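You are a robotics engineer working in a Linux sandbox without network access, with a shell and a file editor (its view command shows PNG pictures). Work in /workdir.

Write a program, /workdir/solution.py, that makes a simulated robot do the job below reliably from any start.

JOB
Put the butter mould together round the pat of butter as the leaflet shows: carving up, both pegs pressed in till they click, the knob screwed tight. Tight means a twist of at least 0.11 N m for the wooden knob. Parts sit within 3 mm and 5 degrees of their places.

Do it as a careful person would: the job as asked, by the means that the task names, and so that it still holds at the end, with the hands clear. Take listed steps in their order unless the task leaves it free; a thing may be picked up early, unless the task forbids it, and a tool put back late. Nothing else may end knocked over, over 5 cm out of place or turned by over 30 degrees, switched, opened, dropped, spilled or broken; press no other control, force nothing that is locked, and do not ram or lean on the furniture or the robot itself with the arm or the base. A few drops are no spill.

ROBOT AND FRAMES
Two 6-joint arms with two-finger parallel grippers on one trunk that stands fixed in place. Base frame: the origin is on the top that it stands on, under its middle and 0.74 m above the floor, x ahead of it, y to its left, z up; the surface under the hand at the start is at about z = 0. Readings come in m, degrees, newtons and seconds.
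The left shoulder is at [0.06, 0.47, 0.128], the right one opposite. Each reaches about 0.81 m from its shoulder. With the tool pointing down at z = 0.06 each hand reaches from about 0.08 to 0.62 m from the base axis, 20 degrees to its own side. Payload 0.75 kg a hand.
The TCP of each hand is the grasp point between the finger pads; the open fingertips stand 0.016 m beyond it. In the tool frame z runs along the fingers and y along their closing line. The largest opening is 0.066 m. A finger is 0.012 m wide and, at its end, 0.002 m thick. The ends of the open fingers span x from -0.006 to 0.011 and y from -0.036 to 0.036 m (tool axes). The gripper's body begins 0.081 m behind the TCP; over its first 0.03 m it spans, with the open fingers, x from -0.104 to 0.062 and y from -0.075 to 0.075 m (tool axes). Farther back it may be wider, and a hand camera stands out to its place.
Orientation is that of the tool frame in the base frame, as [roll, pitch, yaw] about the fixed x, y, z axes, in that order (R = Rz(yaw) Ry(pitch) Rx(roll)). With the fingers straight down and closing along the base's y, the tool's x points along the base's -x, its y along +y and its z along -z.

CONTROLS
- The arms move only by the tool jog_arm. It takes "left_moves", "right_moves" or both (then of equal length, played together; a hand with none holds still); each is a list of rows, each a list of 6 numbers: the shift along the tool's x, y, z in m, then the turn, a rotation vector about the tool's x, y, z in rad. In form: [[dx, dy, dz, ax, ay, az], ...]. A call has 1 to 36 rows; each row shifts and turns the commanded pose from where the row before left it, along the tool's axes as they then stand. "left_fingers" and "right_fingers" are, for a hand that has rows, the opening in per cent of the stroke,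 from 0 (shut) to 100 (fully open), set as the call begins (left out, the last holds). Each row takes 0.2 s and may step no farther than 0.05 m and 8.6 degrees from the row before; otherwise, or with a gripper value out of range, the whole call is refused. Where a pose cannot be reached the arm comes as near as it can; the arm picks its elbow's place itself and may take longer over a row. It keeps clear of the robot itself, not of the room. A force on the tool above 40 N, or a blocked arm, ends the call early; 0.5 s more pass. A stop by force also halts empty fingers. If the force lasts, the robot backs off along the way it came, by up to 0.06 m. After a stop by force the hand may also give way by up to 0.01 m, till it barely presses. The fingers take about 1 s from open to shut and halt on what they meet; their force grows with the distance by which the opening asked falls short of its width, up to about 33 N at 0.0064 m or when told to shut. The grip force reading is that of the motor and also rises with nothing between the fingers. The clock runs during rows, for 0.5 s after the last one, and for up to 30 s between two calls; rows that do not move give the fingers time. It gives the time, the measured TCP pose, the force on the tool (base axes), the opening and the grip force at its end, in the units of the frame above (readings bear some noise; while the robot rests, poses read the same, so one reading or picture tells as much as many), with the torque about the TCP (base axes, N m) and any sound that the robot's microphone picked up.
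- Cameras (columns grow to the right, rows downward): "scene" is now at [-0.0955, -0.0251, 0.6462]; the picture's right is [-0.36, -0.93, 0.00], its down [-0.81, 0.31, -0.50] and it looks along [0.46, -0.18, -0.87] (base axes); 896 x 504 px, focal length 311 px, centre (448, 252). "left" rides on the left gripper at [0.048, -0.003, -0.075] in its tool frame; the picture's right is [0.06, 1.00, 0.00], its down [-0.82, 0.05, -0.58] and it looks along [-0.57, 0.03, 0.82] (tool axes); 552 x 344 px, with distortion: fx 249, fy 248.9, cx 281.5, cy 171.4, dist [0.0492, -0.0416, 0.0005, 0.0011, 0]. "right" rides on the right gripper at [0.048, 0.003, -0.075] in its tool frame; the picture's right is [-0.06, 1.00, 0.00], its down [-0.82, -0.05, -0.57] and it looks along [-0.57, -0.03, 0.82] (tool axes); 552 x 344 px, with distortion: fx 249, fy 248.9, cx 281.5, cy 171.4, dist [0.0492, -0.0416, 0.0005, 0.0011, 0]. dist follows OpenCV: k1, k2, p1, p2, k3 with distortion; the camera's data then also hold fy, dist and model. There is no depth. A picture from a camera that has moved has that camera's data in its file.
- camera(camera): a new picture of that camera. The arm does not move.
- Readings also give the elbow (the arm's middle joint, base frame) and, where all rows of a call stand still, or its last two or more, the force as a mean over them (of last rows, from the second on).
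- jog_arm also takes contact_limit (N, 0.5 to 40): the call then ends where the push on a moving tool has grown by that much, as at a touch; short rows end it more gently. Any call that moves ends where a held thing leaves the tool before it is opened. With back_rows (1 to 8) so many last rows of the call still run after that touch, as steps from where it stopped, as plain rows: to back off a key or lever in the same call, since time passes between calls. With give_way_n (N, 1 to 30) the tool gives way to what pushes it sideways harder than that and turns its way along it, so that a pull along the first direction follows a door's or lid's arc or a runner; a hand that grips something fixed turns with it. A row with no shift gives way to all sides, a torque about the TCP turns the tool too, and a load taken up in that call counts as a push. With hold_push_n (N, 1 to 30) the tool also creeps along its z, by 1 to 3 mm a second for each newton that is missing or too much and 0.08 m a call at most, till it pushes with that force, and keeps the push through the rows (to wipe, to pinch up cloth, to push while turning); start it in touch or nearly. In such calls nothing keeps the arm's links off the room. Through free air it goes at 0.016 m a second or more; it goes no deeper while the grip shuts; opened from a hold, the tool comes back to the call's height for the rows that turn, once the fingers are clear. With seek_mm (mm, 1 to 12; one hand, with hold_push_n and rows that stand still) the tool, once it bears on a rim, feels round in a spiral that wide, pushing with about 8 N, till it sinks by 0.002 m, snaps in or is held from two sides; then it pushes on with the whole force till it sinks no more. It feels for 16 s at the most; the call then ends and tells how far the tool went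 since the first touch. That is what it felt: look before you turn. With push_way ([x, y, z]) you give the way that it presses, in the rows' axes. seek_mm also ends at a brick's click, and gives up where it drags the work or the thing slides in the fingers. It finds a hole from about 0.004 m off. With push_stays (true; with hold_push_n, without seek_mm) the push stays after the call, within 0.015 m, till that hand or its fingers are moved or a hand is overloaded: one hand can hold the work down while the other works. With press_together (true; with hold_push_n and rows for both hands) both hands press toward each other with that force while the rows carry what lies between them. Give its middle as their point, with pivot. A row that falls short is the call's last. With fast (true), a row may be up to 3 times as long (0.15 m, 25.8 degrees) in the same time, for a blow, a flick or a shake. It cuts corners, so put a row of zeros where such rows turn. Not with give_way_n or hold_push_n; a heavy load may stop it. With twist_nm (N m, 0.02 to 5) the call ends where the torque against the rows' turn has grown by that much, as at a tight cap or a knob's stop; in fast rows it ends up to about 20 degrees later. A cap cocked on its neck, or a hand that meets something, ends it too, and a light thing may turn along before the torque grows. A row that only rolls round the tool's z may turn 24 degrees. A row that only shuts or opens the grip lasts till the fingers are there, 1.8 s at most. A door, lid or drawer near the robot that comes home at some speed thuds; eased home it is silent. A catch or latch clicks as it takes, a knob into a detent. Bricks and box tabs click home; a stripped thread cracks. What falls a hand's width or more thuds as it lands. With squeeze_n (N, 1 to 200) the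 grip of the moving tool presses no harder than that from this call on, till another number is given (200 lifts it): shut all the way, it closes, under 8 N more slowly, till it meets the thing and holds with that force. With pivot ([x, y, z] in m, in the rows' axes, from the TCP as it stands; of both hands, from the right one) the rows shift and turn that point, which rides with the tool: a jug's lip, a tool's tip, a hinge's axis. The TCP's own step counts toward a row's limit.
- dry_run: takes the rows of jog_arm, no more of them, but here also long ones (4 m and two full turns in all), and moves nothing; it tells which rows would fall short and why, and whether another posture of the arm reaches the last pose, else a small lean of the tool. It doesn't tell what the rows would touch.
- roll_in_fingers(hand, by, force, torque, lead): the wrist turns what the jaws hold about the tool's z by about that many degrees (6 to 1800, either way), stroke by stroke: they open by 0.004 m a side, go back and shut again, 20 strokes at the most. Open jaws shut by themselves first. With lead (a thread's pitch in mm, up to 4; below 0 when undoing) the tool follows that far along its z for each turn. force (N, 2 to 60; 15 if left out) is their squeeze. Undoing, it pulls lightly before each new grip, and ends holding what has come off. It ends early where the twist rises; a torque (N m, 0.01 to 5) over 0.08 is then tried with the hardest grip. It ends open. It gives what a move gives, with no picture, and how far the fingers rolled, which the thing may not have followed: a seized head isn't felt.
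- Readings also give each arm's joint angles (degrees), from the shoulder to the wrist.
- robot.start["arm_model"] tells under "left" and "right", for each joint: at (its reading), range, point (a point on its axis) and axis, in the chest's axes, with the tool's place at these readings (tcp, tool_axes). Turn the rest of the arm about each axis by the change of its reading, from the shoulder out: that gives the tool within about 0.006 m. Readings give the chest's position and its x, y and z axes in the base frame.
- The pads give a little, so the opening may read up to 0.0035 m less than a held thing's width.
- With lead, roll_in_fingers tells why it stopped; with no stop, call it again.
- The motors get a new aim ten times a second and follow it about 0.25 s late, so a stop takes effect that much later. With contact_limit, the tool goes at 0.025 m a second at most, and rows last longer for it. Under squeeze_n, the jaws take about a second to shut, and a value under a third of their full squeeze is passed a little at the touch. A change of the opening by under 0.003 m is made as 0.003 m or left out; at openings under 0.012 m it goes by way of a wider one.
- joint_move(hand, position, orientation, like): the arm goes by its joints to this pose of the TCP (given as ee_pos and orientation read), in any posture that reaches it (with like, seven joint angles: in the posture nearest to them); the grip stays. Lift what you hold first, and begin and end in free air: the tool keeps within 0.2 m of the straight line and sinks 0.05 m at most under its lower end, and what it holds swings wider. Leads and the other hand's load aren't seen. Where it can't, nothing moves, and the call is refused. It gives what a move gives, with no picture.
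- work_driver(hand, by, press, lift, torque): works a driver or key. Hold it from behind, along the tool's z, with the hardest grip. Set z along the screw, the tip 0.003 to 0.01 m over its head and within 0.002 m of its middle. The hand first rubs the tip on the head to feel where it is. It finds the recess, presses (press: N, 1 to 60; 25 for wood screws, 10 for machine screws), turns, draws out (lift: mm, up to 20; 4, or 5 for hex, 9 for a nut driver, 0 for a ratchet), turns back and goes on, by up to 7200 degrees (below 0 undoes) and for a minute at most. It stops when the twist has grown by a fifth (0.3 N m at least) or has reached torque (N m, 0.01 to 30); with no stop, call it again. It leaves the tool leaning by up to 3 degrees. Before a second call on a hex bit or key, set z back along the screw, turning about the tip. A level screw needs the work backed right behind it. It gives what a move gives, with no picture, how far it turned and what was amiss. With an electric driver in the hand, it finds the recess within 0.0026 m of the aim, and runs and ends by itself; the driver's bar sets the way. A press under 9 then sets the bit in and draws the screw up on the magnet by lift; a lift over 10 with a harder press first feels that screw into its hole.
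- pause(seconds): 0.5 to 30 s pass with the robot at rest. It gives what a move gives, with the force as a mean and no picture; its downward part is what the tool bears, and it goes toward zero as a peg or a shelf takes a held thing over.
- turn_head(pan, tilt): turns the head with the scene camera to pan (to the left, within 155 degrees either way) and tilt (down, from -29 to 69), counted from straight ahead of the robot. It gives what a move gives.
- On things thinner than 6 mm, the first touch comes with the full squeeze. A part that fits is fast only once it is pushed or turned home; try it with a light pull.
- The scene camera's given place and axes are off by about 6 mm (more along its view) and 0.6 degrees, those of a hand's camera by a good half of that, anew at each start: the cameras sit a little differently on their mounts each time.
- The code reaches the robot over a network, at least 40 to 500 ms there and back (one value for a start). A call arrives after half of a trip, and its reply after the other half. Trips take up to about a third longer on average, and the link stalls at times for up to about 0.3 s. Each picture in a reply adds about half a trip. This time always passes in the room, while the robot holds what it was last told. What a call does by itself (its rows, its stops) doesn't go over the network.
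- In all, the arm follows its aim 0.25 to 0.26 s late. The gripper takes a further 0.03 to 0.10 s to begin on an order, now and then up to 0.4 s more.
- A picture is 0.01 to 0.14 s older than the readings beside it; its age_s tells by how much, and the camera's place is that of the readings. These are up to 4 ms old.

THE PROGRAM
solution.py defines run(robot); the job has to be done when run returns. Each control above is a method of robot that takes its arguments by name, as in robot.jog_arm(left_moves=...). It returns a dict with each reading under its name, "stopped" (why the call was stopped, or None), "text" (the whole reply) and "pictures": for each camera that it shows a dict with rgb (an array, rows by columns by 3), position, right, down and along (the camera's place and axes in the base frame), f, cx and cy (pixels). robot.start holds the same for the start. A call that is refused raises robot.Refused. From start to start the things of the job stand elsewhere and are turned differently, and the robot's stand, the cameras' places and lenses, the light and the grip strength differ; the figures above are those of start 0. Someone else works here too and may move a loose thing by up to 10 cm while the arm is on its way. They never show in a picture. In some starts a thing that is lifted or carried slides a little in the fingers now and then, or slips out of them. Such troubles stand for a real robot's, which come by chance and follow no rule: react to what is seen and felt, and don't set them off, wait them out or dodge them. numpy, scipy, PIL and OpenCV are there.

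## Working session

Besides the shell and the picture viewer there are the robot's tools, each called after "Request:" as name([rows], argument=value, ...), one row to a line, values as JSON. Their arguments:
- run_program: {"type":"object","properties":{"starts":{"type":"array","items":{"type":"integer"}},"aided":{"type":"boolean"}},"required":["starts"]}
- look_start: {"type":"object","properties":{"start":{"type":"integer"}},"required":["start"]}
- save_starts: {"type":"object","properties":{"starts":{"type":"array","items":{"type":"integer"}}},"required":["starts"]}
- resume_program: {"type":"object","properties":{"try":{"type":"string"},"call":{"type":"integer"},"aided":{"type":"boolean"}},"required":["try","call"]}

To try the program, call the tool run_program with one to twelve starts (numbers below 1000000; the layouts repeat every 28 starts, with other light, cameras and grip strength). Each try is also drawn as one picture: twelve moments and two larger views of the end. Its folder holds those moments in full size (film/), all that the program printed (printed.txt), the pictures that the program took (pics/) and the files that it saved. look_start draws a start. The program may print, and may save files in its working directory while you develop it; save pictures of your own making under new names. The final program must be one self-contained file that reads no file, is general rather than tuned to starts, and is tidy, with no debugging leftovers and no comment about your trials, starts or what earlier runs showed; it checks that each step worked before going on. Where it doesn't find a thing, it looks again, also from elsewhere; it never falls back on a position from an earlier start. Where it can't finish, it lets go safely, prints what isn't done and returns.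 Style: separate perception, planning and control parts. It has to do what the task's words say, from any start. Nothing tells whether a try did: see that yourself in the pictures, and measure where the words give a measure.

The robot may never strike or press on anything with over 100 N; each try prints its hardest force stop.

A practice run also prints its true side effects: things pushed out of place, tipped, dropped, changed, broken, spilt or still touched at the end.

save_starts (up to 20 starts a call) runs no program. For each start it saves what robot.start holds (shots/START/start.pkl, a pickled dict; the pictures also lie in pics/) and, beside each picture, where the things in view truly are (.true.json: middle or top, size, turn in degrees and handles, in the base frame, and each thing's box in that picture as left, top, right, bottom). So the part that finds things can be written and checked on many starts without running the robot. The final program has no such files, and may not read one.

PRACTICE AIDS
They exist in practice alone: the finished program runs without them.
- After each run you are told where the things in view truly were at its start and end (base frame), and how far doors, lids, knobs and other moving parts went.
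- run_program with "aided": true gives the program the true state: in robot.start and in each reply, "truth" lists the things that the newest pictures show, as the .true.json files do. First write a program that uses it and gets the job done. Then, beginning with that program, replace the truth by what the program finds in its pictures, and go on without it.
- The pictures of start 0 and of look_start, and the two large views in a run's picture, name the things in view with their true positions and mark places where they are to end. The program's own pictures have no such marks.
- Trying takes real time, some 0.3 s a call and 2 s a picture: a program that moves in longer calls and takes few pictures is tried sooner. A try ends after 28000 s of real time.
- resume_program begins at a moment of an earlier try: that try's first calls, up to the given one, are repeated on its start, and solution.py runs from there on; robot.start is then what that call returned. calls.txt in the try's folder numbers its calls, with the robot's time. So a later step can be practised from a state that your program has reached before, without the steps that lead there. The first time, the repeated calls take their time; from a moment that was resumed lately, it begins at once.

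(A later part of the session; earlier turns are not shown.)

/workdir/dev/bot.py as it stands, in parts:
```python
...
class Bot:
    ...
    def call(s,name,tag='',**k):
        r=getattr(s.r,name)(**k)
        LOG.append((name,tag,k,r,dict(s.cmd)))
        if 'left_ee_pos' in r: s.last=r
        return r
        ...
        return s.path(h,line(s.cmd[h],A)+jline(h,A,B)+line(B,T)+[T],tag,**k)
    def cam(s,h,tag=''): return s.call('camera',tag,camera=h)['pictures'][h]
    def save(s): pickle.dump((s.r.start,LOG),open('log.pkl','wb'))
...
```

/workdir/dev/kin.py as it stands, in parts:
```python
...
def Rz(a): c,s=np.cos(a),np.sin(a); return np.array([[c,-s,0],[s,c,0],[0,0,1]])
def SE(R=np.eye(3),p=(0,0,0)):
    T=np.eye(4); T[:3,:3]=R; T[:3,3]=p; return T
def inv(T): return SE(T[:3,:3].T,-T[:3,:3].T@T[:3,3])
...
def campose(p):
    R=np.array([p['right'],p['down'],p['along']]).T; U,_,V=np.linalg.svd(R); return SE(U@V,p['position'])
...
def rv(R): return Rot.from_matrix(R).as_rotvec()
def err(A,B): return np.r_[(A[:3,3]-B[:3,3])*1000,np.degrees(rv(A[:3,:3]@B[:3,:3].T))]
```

View /workdir/pics/a.png

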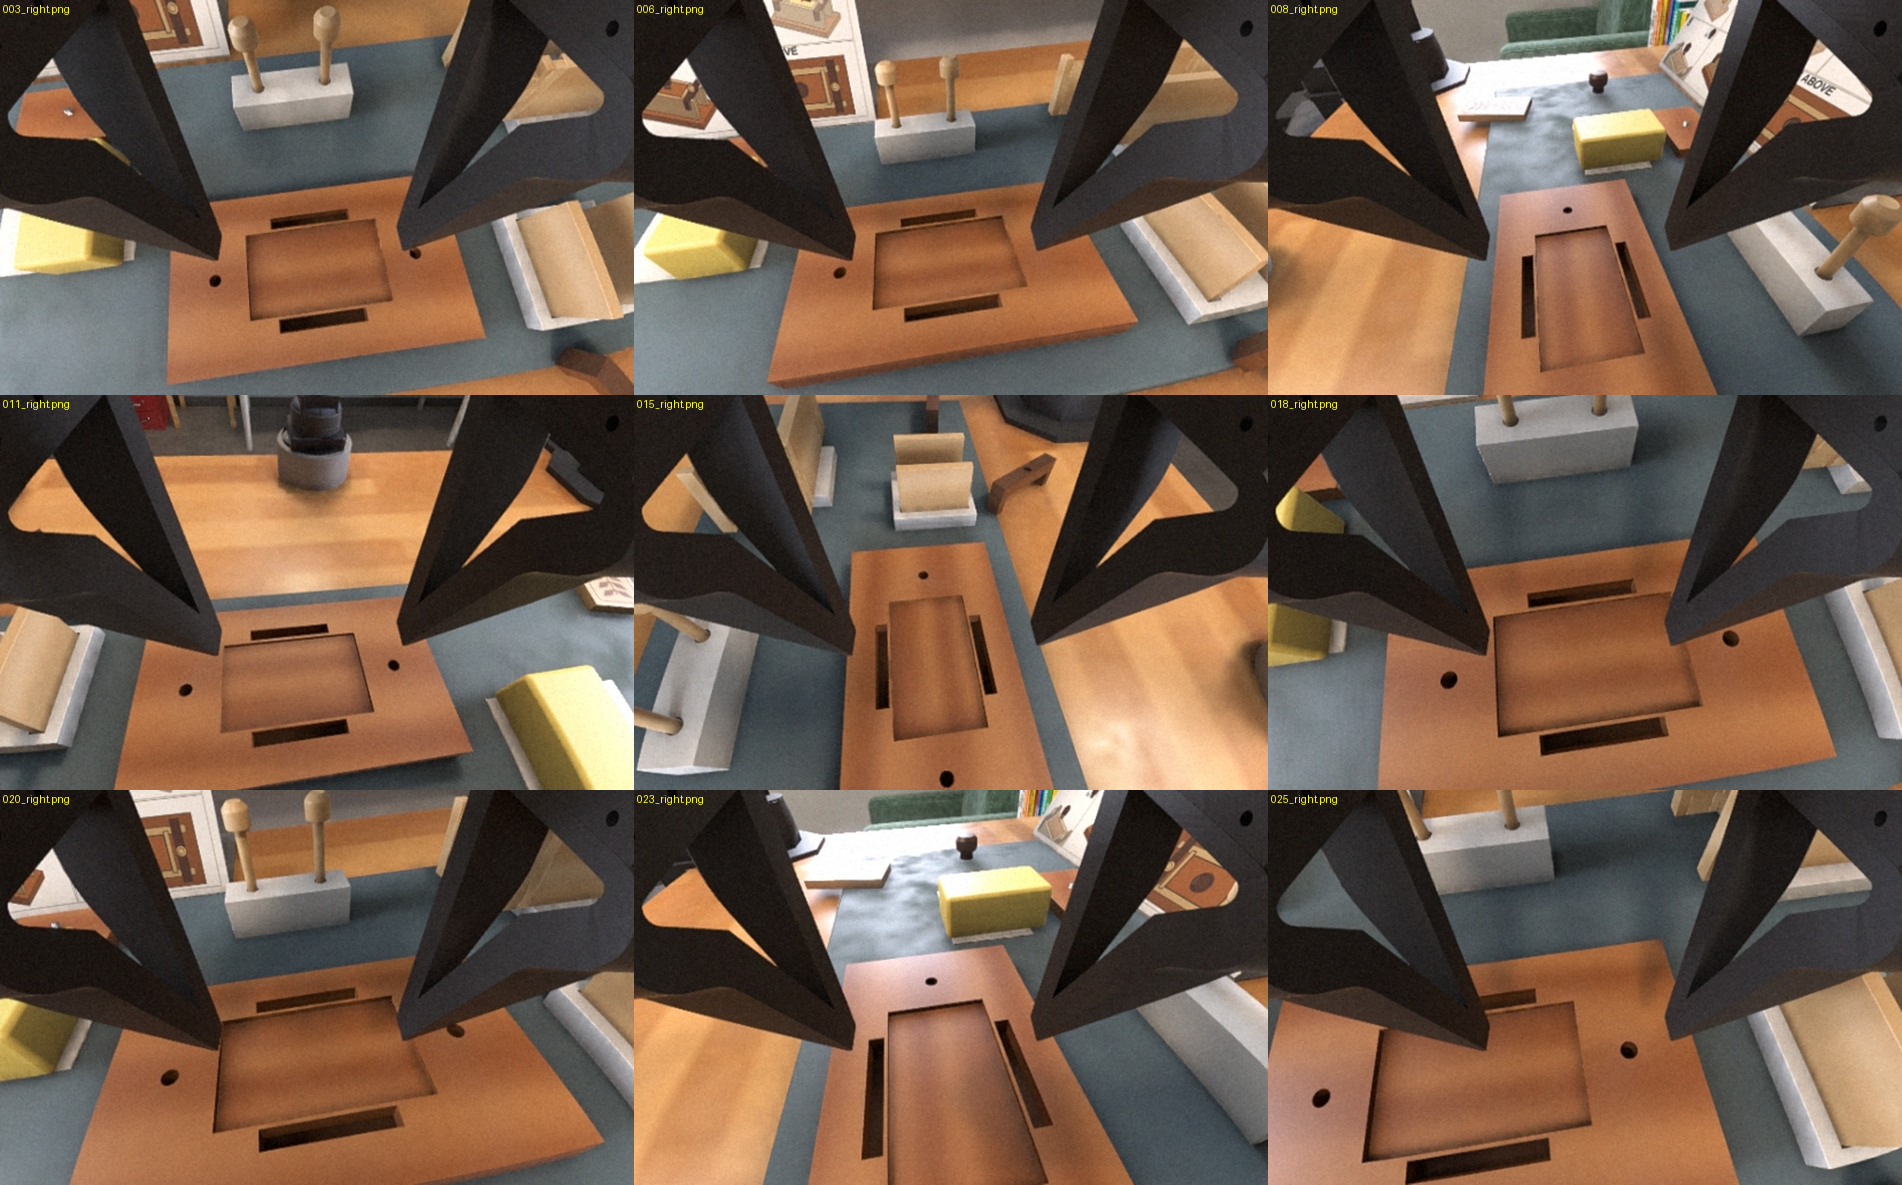

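View /workdir/pics/b.png

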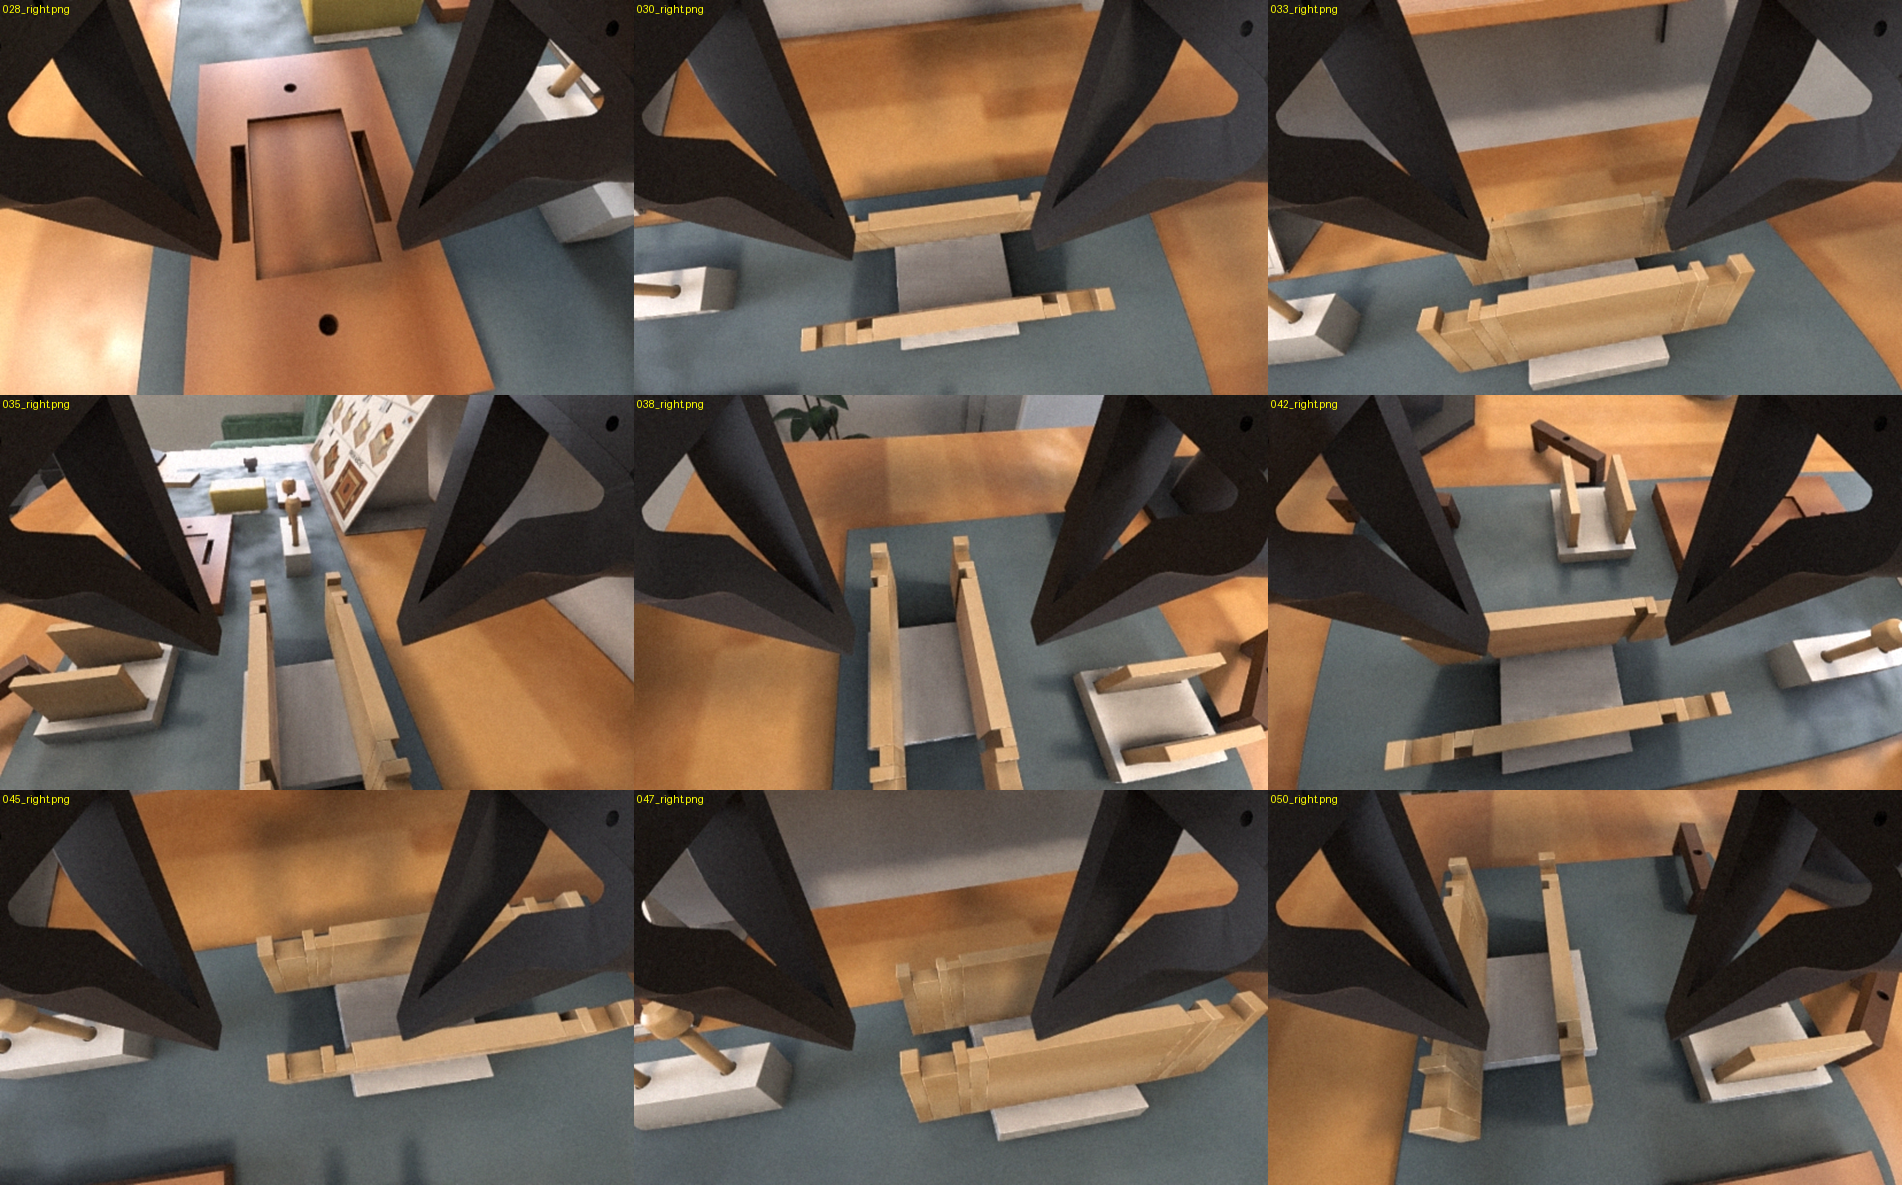

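View /workdir/pics/c.png

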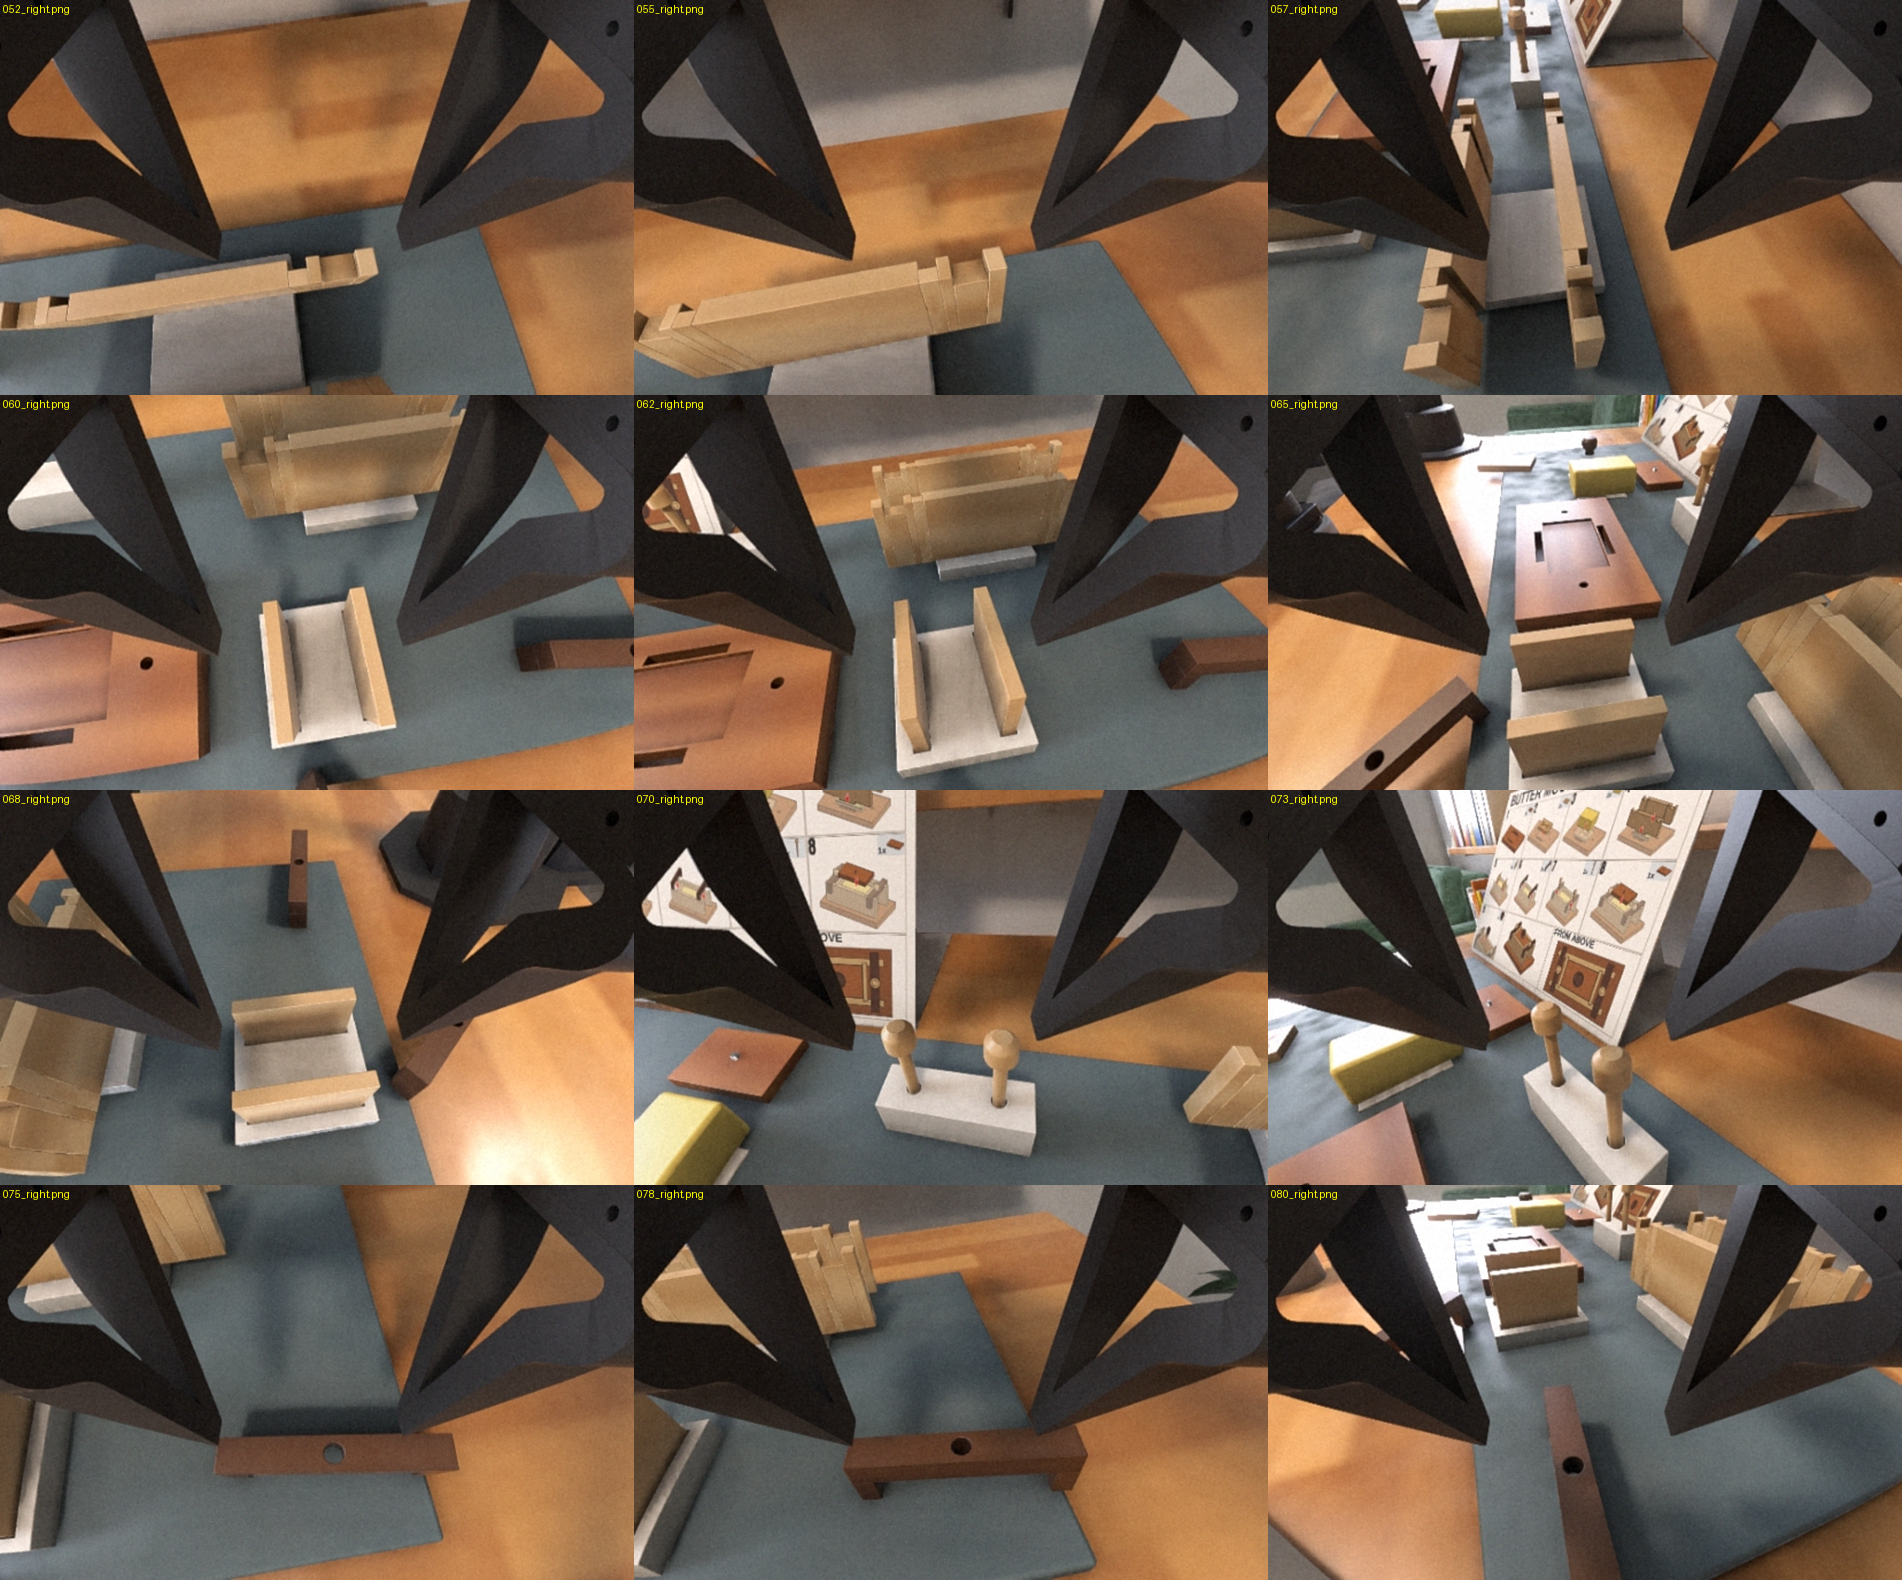

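View /workdir/pics/d.png

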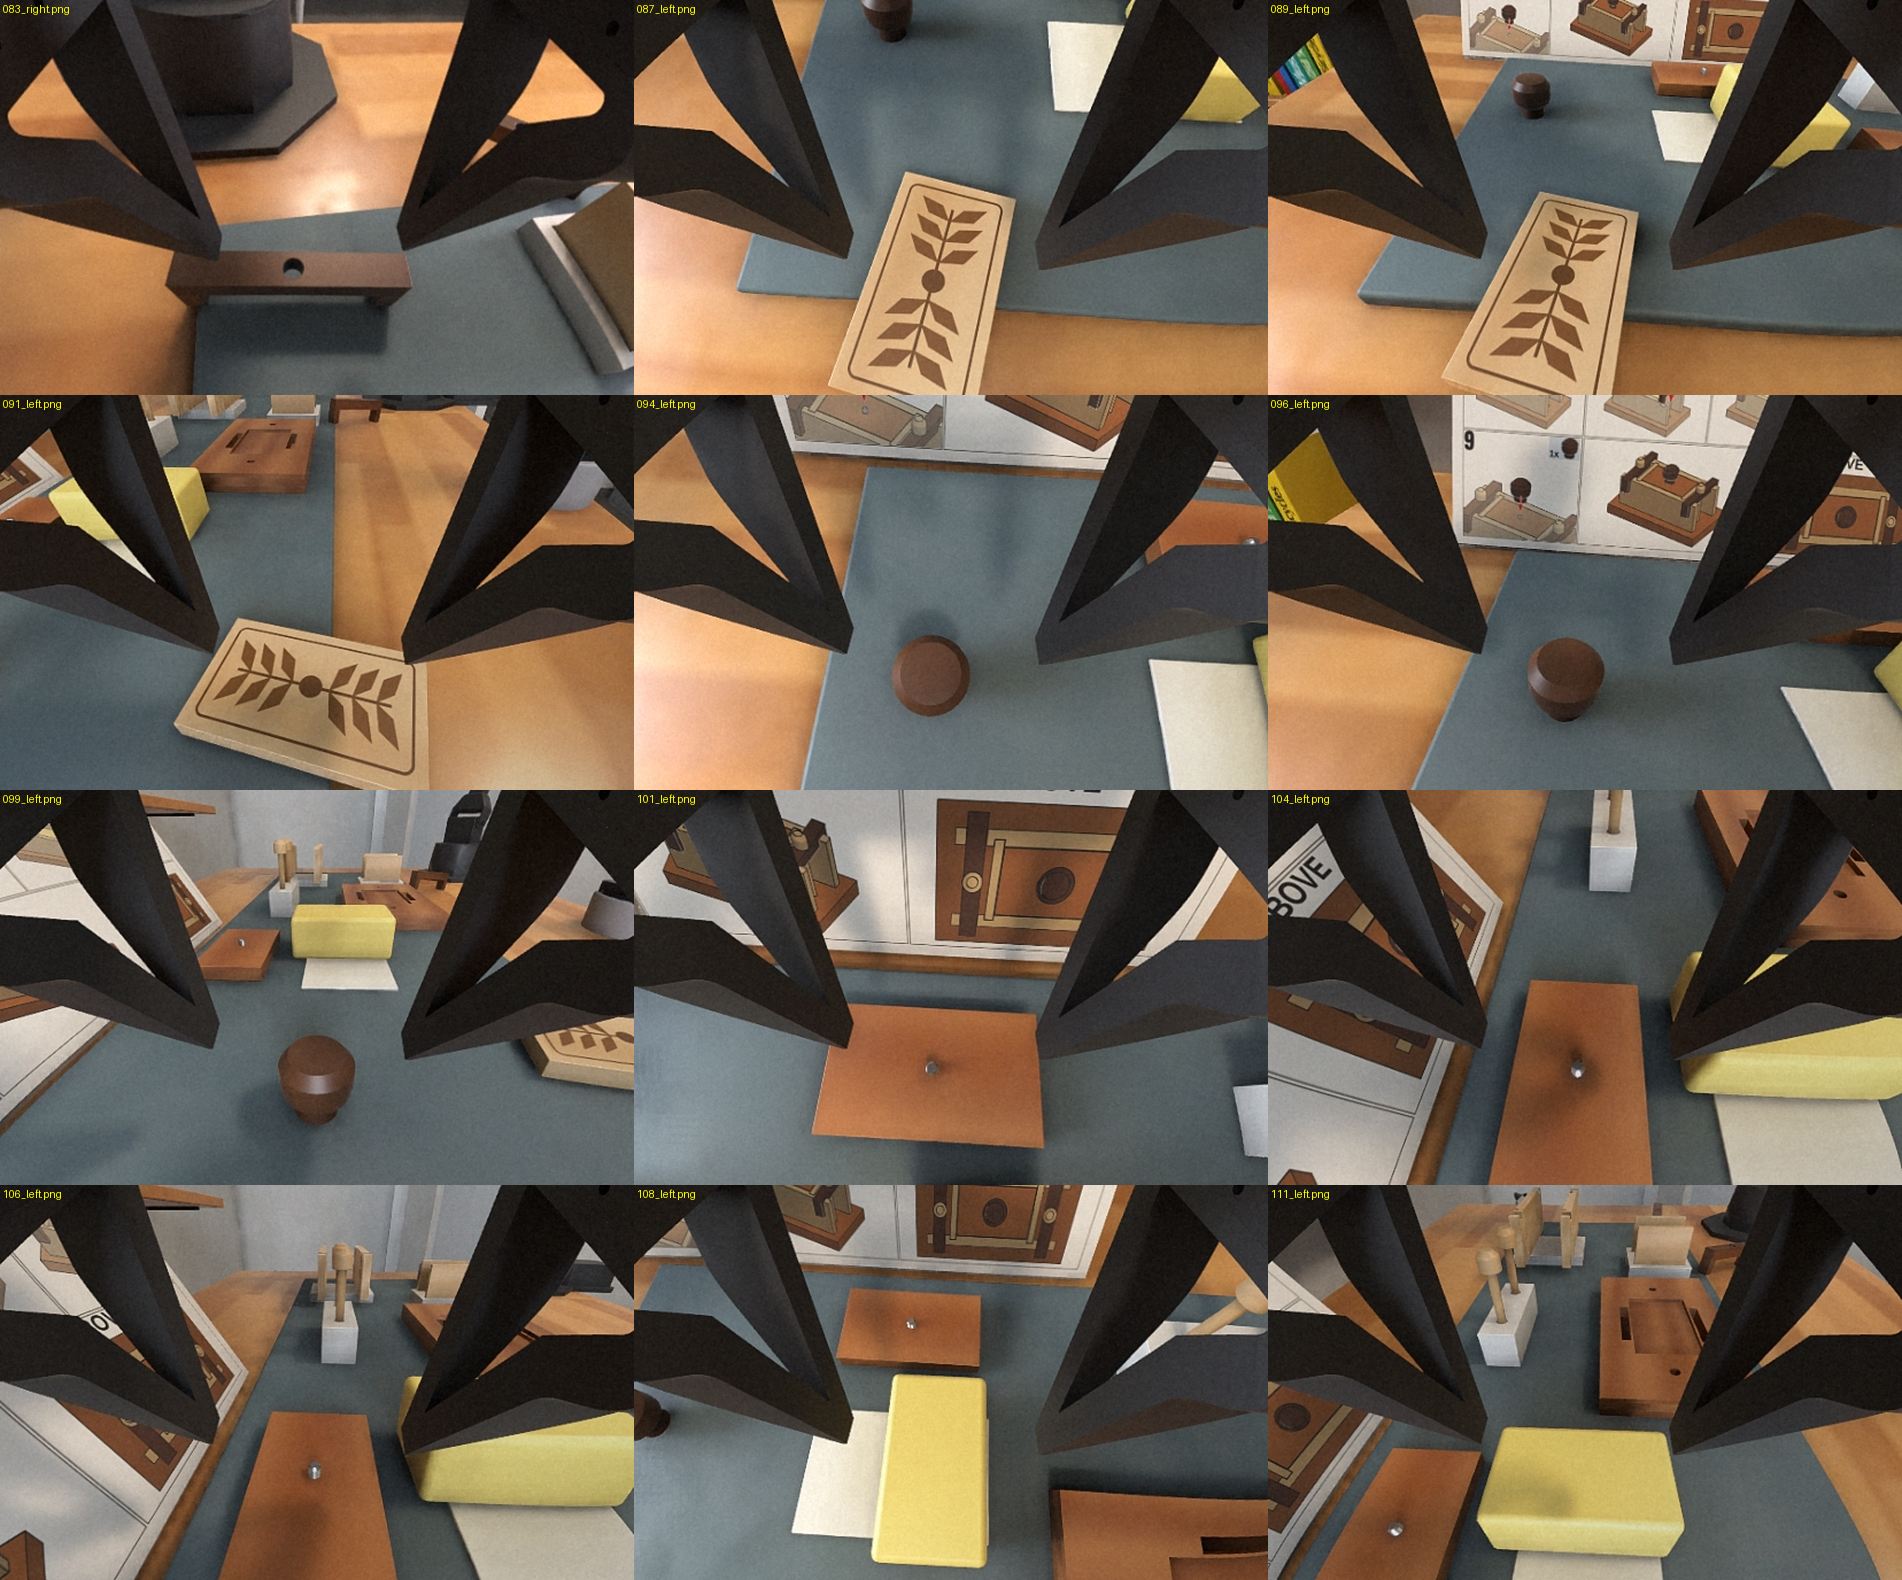

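```bash
cd /workdir
cat > dev/vis0.py <<'EOF'
import cv2, pickle, itertools
from kin import *
from scipy.spatial import cKDTree
from scipy.optimize import least_squares
def expm(x): return SE(Rot.from_rotvec(x[3:]).as_matrix(),x[:3])
def logm(T): return np.r_[T[:3,3],rv(T[:3,:3])]
def ap(T,P): return P@T[:3,:3].T+T[:3,3]
def box(x0,x1,y0,y1,z0,z1): return np.array([[min(x0,x1),min(y0,y1),min(z0,z1)],[max(x0,x1),max(y0,y1),max(z0,z1)]])
class Shape:
    def __init__(s,add=(),cut=(),circles=(),lines=(),lathes=(),step=0.002,solids=None):
        segs=list(lines); s.boxes=np.zeros((0,2,3)); s.lathes=lathes
        if len(add):
            A=np.array(list(add)+list(cut)); g=[np.unique(A[:,:,k].round(7)) for k in range(3)]
            C=np.stack(np.meshgrid(*[(a[1:]+a[:-1])/2 for a in g],indexing='ij'),-1)
            ins=lambda B:np.any([np.all((C>b[0])&(C<b[1]),-1) for b in B],0) if len(B) else np.zeros(C.shape[:3],bool)
            occ=ins(add)&~ins(cut); pad=np.pad(occ,1).astype(int)
            for k in range(3):
                i,j=[a for a in range(3) if a!=k]; M=pad.transpose(i,j,k)
                cnt=(M[1:,1:]+M[:-1,1:]+M[1:,:-1]+M[:-1,:-1]); cnt=np.where(cnt%2==1,cnt,0)
                for a,b in zip(*np.nonzero(cnt.any(2))):
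                    d=np.diff((cnt[a,b]>0).astype(int))
                    for lo,hi in zip(np.nonzero(d==1)[0],np.nonzero(d==-1)[0]):
                        p=np.zeros((2,3)); p[:,i]=g[i][a]; p[:,j]=g[j][b]; p[:,k]=g[k][lo],g[k][hi]; segs.append(p)
            bx=[]; left=occ.copy()
            while left.any():
                lo=np.array(np.unravel_index(np.argmax(left),left.shape)); hi=lo+1
                sl=lambda l,h:tuple(slice(a,b) for a,b in zip(l,h))
                for k in range(3):
                    e=np.eye(3,dtype=int)[k]
                    while hi[k]<occ.shape[k] and occ[sl(lo,hi+e)].all(): hi=hi+e
                    while lo[k]>0 and occ[sl(lo-e,hi)].all(): lo=lo-e
                left[sl(lo,hi)]=False; bx.append([[g[k][lo[k]] for k in range(3)],[g[k][hi[k]] for k in range(3)]])
            s.boxes=np.array(bx)
        if solids is not None: s.boxes=np.concatenate([s.boxes,np.array(solids)])
        s.segs=np.array(segs,float).reshape(-1,2,3); s.circles=np.array(circles,float).reshape(-1,4); s.step=step
        s.layout=None
    def make_layout(s):
        I=[];F=[]
        for i,(a,b) in enumerate(s.segs):
            L=np.linalg.norm(b-a); n=max(1,int((L-0.002)/s.step)); f=(0.001+(np.arange(n)+.5)/n*(L-0.002))/L if L>0.003 else np.array([.5])
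            I+= [i]*len(f); F+=list(f)
        return np.array(I,int),np.array(F)
    def samples(s,eye,layout=None):
        if layout is None:
            if s.layout is None: s.layout=s.make_layout()
            layout=s.layout
        I,F=layout; a,b=s.segs[I,0],s.segs[I,1]
        P=[a+(b-a)*F[:,None]]; D=[(b-a)/np.linalg.norm(b-a,axis=1)[:,None]]; E=[I]; k=len(s.segs)
        t=np.arange(24)*np.pi/12; c=np.c_[np.cos(t),np.sin(t),0*t]; d=np.c_[-np.sin(t),np.cos(t),0*t]
        for x,y,z,r in s.circles: P.append([x,y,z]+r*c); D.append(d); E.append([k]*24); k+=1
        for prof in s.lathes:
            az=np.arctan2(eye[1],eye[0]); rho=np.hypot(eye[0],eye[1])
            for (r0,z0),(r1,z1),n in prof:
                m=(r1-r0)/(z1-z0); cs=np.clip((r0+m*(eye[2]-z0))/rho,-1,1); f=(np.arange(n)+.5)/n
                for sg in (1,-1):
                    u=np.array([np.cos(az+sg*np.arccos(cs)),np.sin(az+sg*np.arccos(cs)),0]); a=u*r0+[0,0,z0]; b=u*r1+[0,0,z1]
                    p=a+(b-a)*f[:,None]
                    if abs(cs)>=1: p=p*np.nan
                    P.append(p); D.append(np.tile((b-a)/np.linalg.norm(b-a),(n,1))); E.append([k]*n); k+=1
        return np.concatenate(P),np.concatenate(D),np.concatenate(E).astype(int)
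def hidden(P,eye,boxes,grow=-5e-5):
    if not len(boxes): return np.zeros(len(P),bool)
    d=eye-P; d[np.abs(d)<1e-12]=1e-12
    a=(boxes[None,:,0]-grow-P[:,None])/d[:,None]; b=(boxes[None,:,1]+grow-P[:,None])/d[:,None]
    t0=np.minimum(a,b).max(2); t1=np.maximum(a,b).min(2)
    return ((t1>np.maximum(t0,0))&(t0<1)).any(1)
class Pic:
    def __init__(s,p):
        s.rgb=p['rgb']; s.f=np.array([p['f'],p.get('fy',p['f'])]); s.c=np.array([p['cx'],p['cy']])+CO; s.k=np.array(p.get('dist',np.zeros(5)),float); s.T=campose(p)
        s.h,s.w=s.rgb.shape[:2]; s.img=cv2.GaussianBlur(s.rgb.astype(np.float32),(0,0),0.6); s.mask=np.zeros((s.h,s.w),bool)
    def proj(s,X):
        z=np.maximum(X[...,2],1e-3); x=X[...,0]/z; y=X[...,1]/z; r=np.minimum(x*x+y*y,2.2); k1,k2,p1,p2,k3=s.k
        g=1+r*(k1+r*(k2+r*k3))
        return np.stack([x*g+2*p1*x*y+p2*(r+2*x*x),y*g+p1*(r+2*y*y)+2*p2*x*y],-1)*s.f+s.c
    def ray(s,uv):
        K=np.array([[s.f[0],0,s.c[0]],[0,s.f[1],s.c[1]],[0,0,1]]); u=cv2.undistortPoints(np.array(uv,float).reshape(-1,1,2),K,s.k)[:,0]; return np.c_[u,np.ones(len(u))]
    def ok(s,uv,m=3):
        g=np.isfinite(uv).all(-1); uv=np.nan_to_num(uv)
        g&=(uv[...,0]>m)&(uv[...,0]<s.w-1-m)&(uv[...,1]>m)&(uv[...,1]<s.h-1-m)
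        return g&~s.mask[np.clip(uv[...,1],0,s.h-1).round().astype(int),np.clip(uv[...,0],0,s.w-1).round().astype(int)]
    def grad(s,uv,n,R):
        o=np.arange(-R-1,R+1.01,0.5); t=np.c_[-n[:,1],n[:,0]]; acc=0
        for a in (-1.2,0,1.2):
            q=(uv[:,None]+o[None,:,None]*n[:,None]+a*t[:,None]).astype(np.float32)
            acc=acc+cv2.remap(s.img,q[...,0],q[...,1],cv2.INTER_CUBIC,borderMode=cv2.BORDER_REPLICATE)/3
        g=np.linalg.norm(acc[:,3:-1]-acc[:,1:-3],axis=2)
        return o[2:-2],g*s.ok(uv[:,None]+o[None,2:-2,None]*n[:,None],1)
CO=0.0
def visible(pic,sh,X,occ=(),layout=None,sep=2.5):
    eye=inv(X)[:3,3]; P,D,E=sh.samples(eye,layout); C=ap(X,P); uv=pic.proj(C)
    g=pic.ok(uv)&(C[:,2]>0.02); idx=np.nonzero(g)[0]
    idx=idx[~hidden(P[idx],eye,sh.boxes)]
    for o,Y in occ:
        Yi=inv(Y); idx=idx[~hidden(ap(Yi,C[idx]),Yi[:3,3],o.boxes)]
    t=pic.proj(ap(X,P[idx]+D[idx]*1e-4))-uv[idx]; L=np.linalg.norm(t,axis=1); t/=L[:,None]; n=np.c_[-t[:,1],t[:,0]]
    keep=L*1e4>0.25*pic.f[0]/C[idx,2]
    if sep and len(idx):
        pr=cKDTree(uv[idx]).query_pairs(sep+2,output_type='ndarray'); a,b=pr.T; d=uv[idx][a]-uv[idx][b]
        bad=(E[idx][a]!=E[idx][b])&(np.abs((n[a]*n[b]).sum(1))>0.9)&(np.abs((d*n[a]).sum(1))<sep)&(np.abs((d*n[a]).sum(1))>0.4)
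        keep[a[bad]]=False; keep[b[bad]]=False
    idx=idx[keep]; return idx,P[idx],uv[idx],n[keep],E[idx]
def measure(pic,uv,n,R,thr=4):
    o,g=pic.grad(uv,n,R)
    pk=np.zeros_like(g); pk[:,1:-1]=g[:,1:-1]*((g[:,1:-1]>=g[:,:-2])&(g[:,1:-1]>g[:,2:])&(g[:,2:]>0)&(g[:,:-2]>0))
    k=np.argmax(pk*np.exp(-0.5*(o/(0.7*R))**2),1).clip(1,len(o)-2); i=np.arange(len(k))
    a,b,c=g[i,k-1],g[i,k],g[i,k+1]; d=o[k]+0.5*np.clip(0.5*(a-c)/np.minimum(a-2*b+c,-1e-6),-1,1)
    return d,np.clip((pk[i,k]-thr)/(3*thr),0,1)
def fit(pic,sh,X,Rs=(8,5,3,2,2),prior=(0.01,0.1),occ=(),X0=None):
    X0=X if X0 is None else X0
    for R in Rs:
        idx,P,uv,n,E=visible(pic,sh,X,occ,sep=2.5 if R<4 else 0)
        if len(idx)<10: return X,0,None
        d,w=measure(pic,uv,n,R); tgt=uv+n*d[:,None]
        f=lambda x:np.r_[w*((pic.proj(ap(X@expm(x),P))-tgt)*n).sum(1),logm(inv(X0)@X@expm(x))/np.repeat(prior,3)]
        X=X@expm(least_squares(f,np.zeros(6),loss='cauchy',f_scale=R/5,x_scale=np.repeat([1e-3,1e-2],3),max_nfev=15).x)
    r=((pic.proj(ap(X,P))-tgt)*n).sum(1)
    return X,np.mean(w*np.exp(-r*r/2/0.6**2)),np.sqrt(np.average(np.minimum(r*r,1),weights=w))
def draw(pic,items,sc=3,box=None,occ=True):
    im=cv2.resize(pic.rgb,None,fx=sc,fy=sc,interpolation=cv2.INTER_CUBIC)
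    for k,(sh,X) in enumerate(items):
        idx,P,uv,n,E=visible(pic,sh,X,[it for j,it in enumerate(items) if j!=k] if occ else (),sep=0)
        for u in (uv+.5)*sc-.5: cv2.circle(im,(int(round(u[0])),int(round(u[1]))),1,(0,255,255),-1)
    if box is not None: im=im[box[1]*sc:box[3]*sc,box[0]*sc:box[2]*sc]
    return im
def save(ims,fn,cols=2,rot=True):
    h=max(i.shape[0] for i in ims);w=max(i.shape[1] for i in ims); W=np.zeros((h*((len(ims)+cols-1)//cols),w*cols,3),np.uint8)
    for k,i in enumerate(ims): W[k//cols*h:k//cols*h+i.shape[0],k%cols*w:k%cols*w+i.shape[1]]=i[::-1,::-1] if rot else i
    cv2.imwrite(fn,W[...,::-1])
def loadpics(fn):
    st,L=pickle.load(open(fn,'rb')); last=st; out=[]
    for e in L:
        n,t,k,r=e[:4]
        if 'left_ee_pos' in r: last=r
        if n=='camera':
            p=Pic(r['pictures'][k['camera']]); p.hand=k['camera']; p.tag=t; p.last=last; p.truth=r.get('truth'); out.append(p)
    return out
def score(pic,P,D,X):
    if not hasattr(pic,'G'):
        im=cv2.GaussianBlur(pic.img,(0,0),1.5); gx=cv2.Sobel(im,cv2.CV_32F,1,0)/8; gy=cv2.Sobel(im,cv2.CV_32F,0,1)/8
        a,b,c=(gx*gx).sum(2),(gx*gy).sum(2),(gy*gy).sum(2); t=a+c+9; pic.G=cv2.GaussianBlur(np.dstack([(a-c)/t,2*b/t])*~pic.mask[...,None],(0,0),1.0)
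    C=P@X[:,:3,:3].transpose(0,2,1)+X[:,None,:3,3]; uv=pic.proj(C); t=pic.proj(C+1e-4*D@X[:,:3,:3].transpose(0,2,1))-uv; t/=np.linalg.norm(t,axis=-1,keepdims=True)+1e-12
    g=cv2.remap(pic.G,uv[...,0].astype(np.float32),uv[...,1].astype(np.float32),cv2.INTER_LINEAR)
    return (g[...,0]*(t[...,1]**2-t[...,0]**2)-g[...,1]*2*t[...,0]*t[...,1]).mean(1)
EOF
cat > dev/t1.py <<'EOF'
from vis0 import *
pics=loadpics('../runs/005_start0/log.pkl')
for h in ('left','right'):
    S=np.array([p.rgb.max(2) for p in pics if p.hand==h]); m=(np.percentile(S,85,axis=0)<85).astype(np.uint8)
    m=cv2.morphologyEx(m,cv2.MORPH_OPEN,np.ones((3,3))); m=cv2.dilate(cv2.morphologyEx(m,cv2.MORPH_CLOSE,np.ones((9,9))),np.ones((7,7)))>0
    np.save(f'mask_{h}.npy',m)
    for p in pics:
        if p.hand==h: p.mask=m
def base(a=.0505,b=.0305,d=.004,sl=.0305,s0=.0325,s1=.0415,hx=.074,hr=.0042):
    return Shape([box(-.105,.105,-.06,.06,-.02,0)],[box(-a,a,-b,b,-d,1),box(-sl,sl,s0,s1,-.012,1),box(-sl,sl,-s0,-s1,-.012,1)],[(hx,0,0,hr),(-hx,0,0,hr)])
B=base(); W=SE(Rz(-np.pi/2),[.315,-.06,.032]); ims=[]; res={}
for i,p in enumerate(pics):
    if not p.tag.startswith('base'): continue
    X=inv(p.T)@W; idx,P,uv,n,E=visible(p,B,X,sep=0); D=B.samples(np.zeros(3))[1][idx]
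    g=np.radians(np.arange(-9,9.1,.75)); c=np.array([expm(np.r_[0,0,0,a,b,c])@X for a in g for b in g for c in g[::3]])
    s=score(p,P[::3],D[::3],c); best=max((fit(p,B,c[k]) for k in np.argsort(-s)[:4]),key=lambda r:r[1])
    X=best[0]; print(i,p.hand,err(W@inv(X),p.T).round(1),best[1:]); ims.append(draw(p,[(B,X)],1)); res[i]=X
save(ims,'../pics/a.png',4); pickle.dump(res,open('basefit.pkl','wb'))
EOF
cd dev; time python3 t1.py
```

```text
0 right [-4.2  1.9 10.6  1.8  0.8 -4.2] (np.float64(0.7176191487591203), np.float64(0.5137617541000934))
1 right [-4.8  2.3  8.4  2.7  2.2 -4.5] (np.float64(0.6458249008615844), np.float64(0.5732017952026937))
2 right [-5.2 -5.8  5.1  3.   2.2 -4.8] (np.float64(0.605414023852315), np.float64(0.6198730710268431))
3 right [ 4.6 -9.7  5.2  3.4  2.6 -4.6] (np.float64(0.5936364960157545), np.float64(0.5718227657455662))
4 right [ 3.3  1.2  9.6  2.2  2.  -4.2] (np.float64(0.7083926395061088), np.float64(0.5224313713559482))
5 right [ 0.7  2.3 10.9  1.7  1.8 -4.8] (np.float64(0.47333991167079337), np.float64(0.6646816519666041))
6 right [-1.1 -0.3  9.1  3.4  2.8 -4.4] (np.float64(0.51469336787737), np.float64(0.4630566616420549))
7 right [-3.2 -3.1  7.8  2.   2.4 -4.8] (np.float64(0.5919802990970809), np.float64(0.4273640341642537))
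8 right [-3.8 -0.5  9.4  3.2  0.7 -5.1] (np.float64(0.6588409356261714), np.float64(0.5372704102254101))
9 right [-5.  -4.6  4.7  2.8  1.5 -4.9] (np.float64(0.5146894831612623), np.float64(0.6646769475683244))
42 left [-3.7 -2.1  0.8 -1.1 -0.6 -0.2] (np.float64(0.6227158214455051), np.float64(0.613097283000058))
43 left [-5.5 -2.7  0.4 -0.8 -0.8 -0.2] (np.float64(0.6081486621573073), np.float64(0.5961106295475441))
real	0m13.030s
user	0m8.645s
sys	0m1.350s
```

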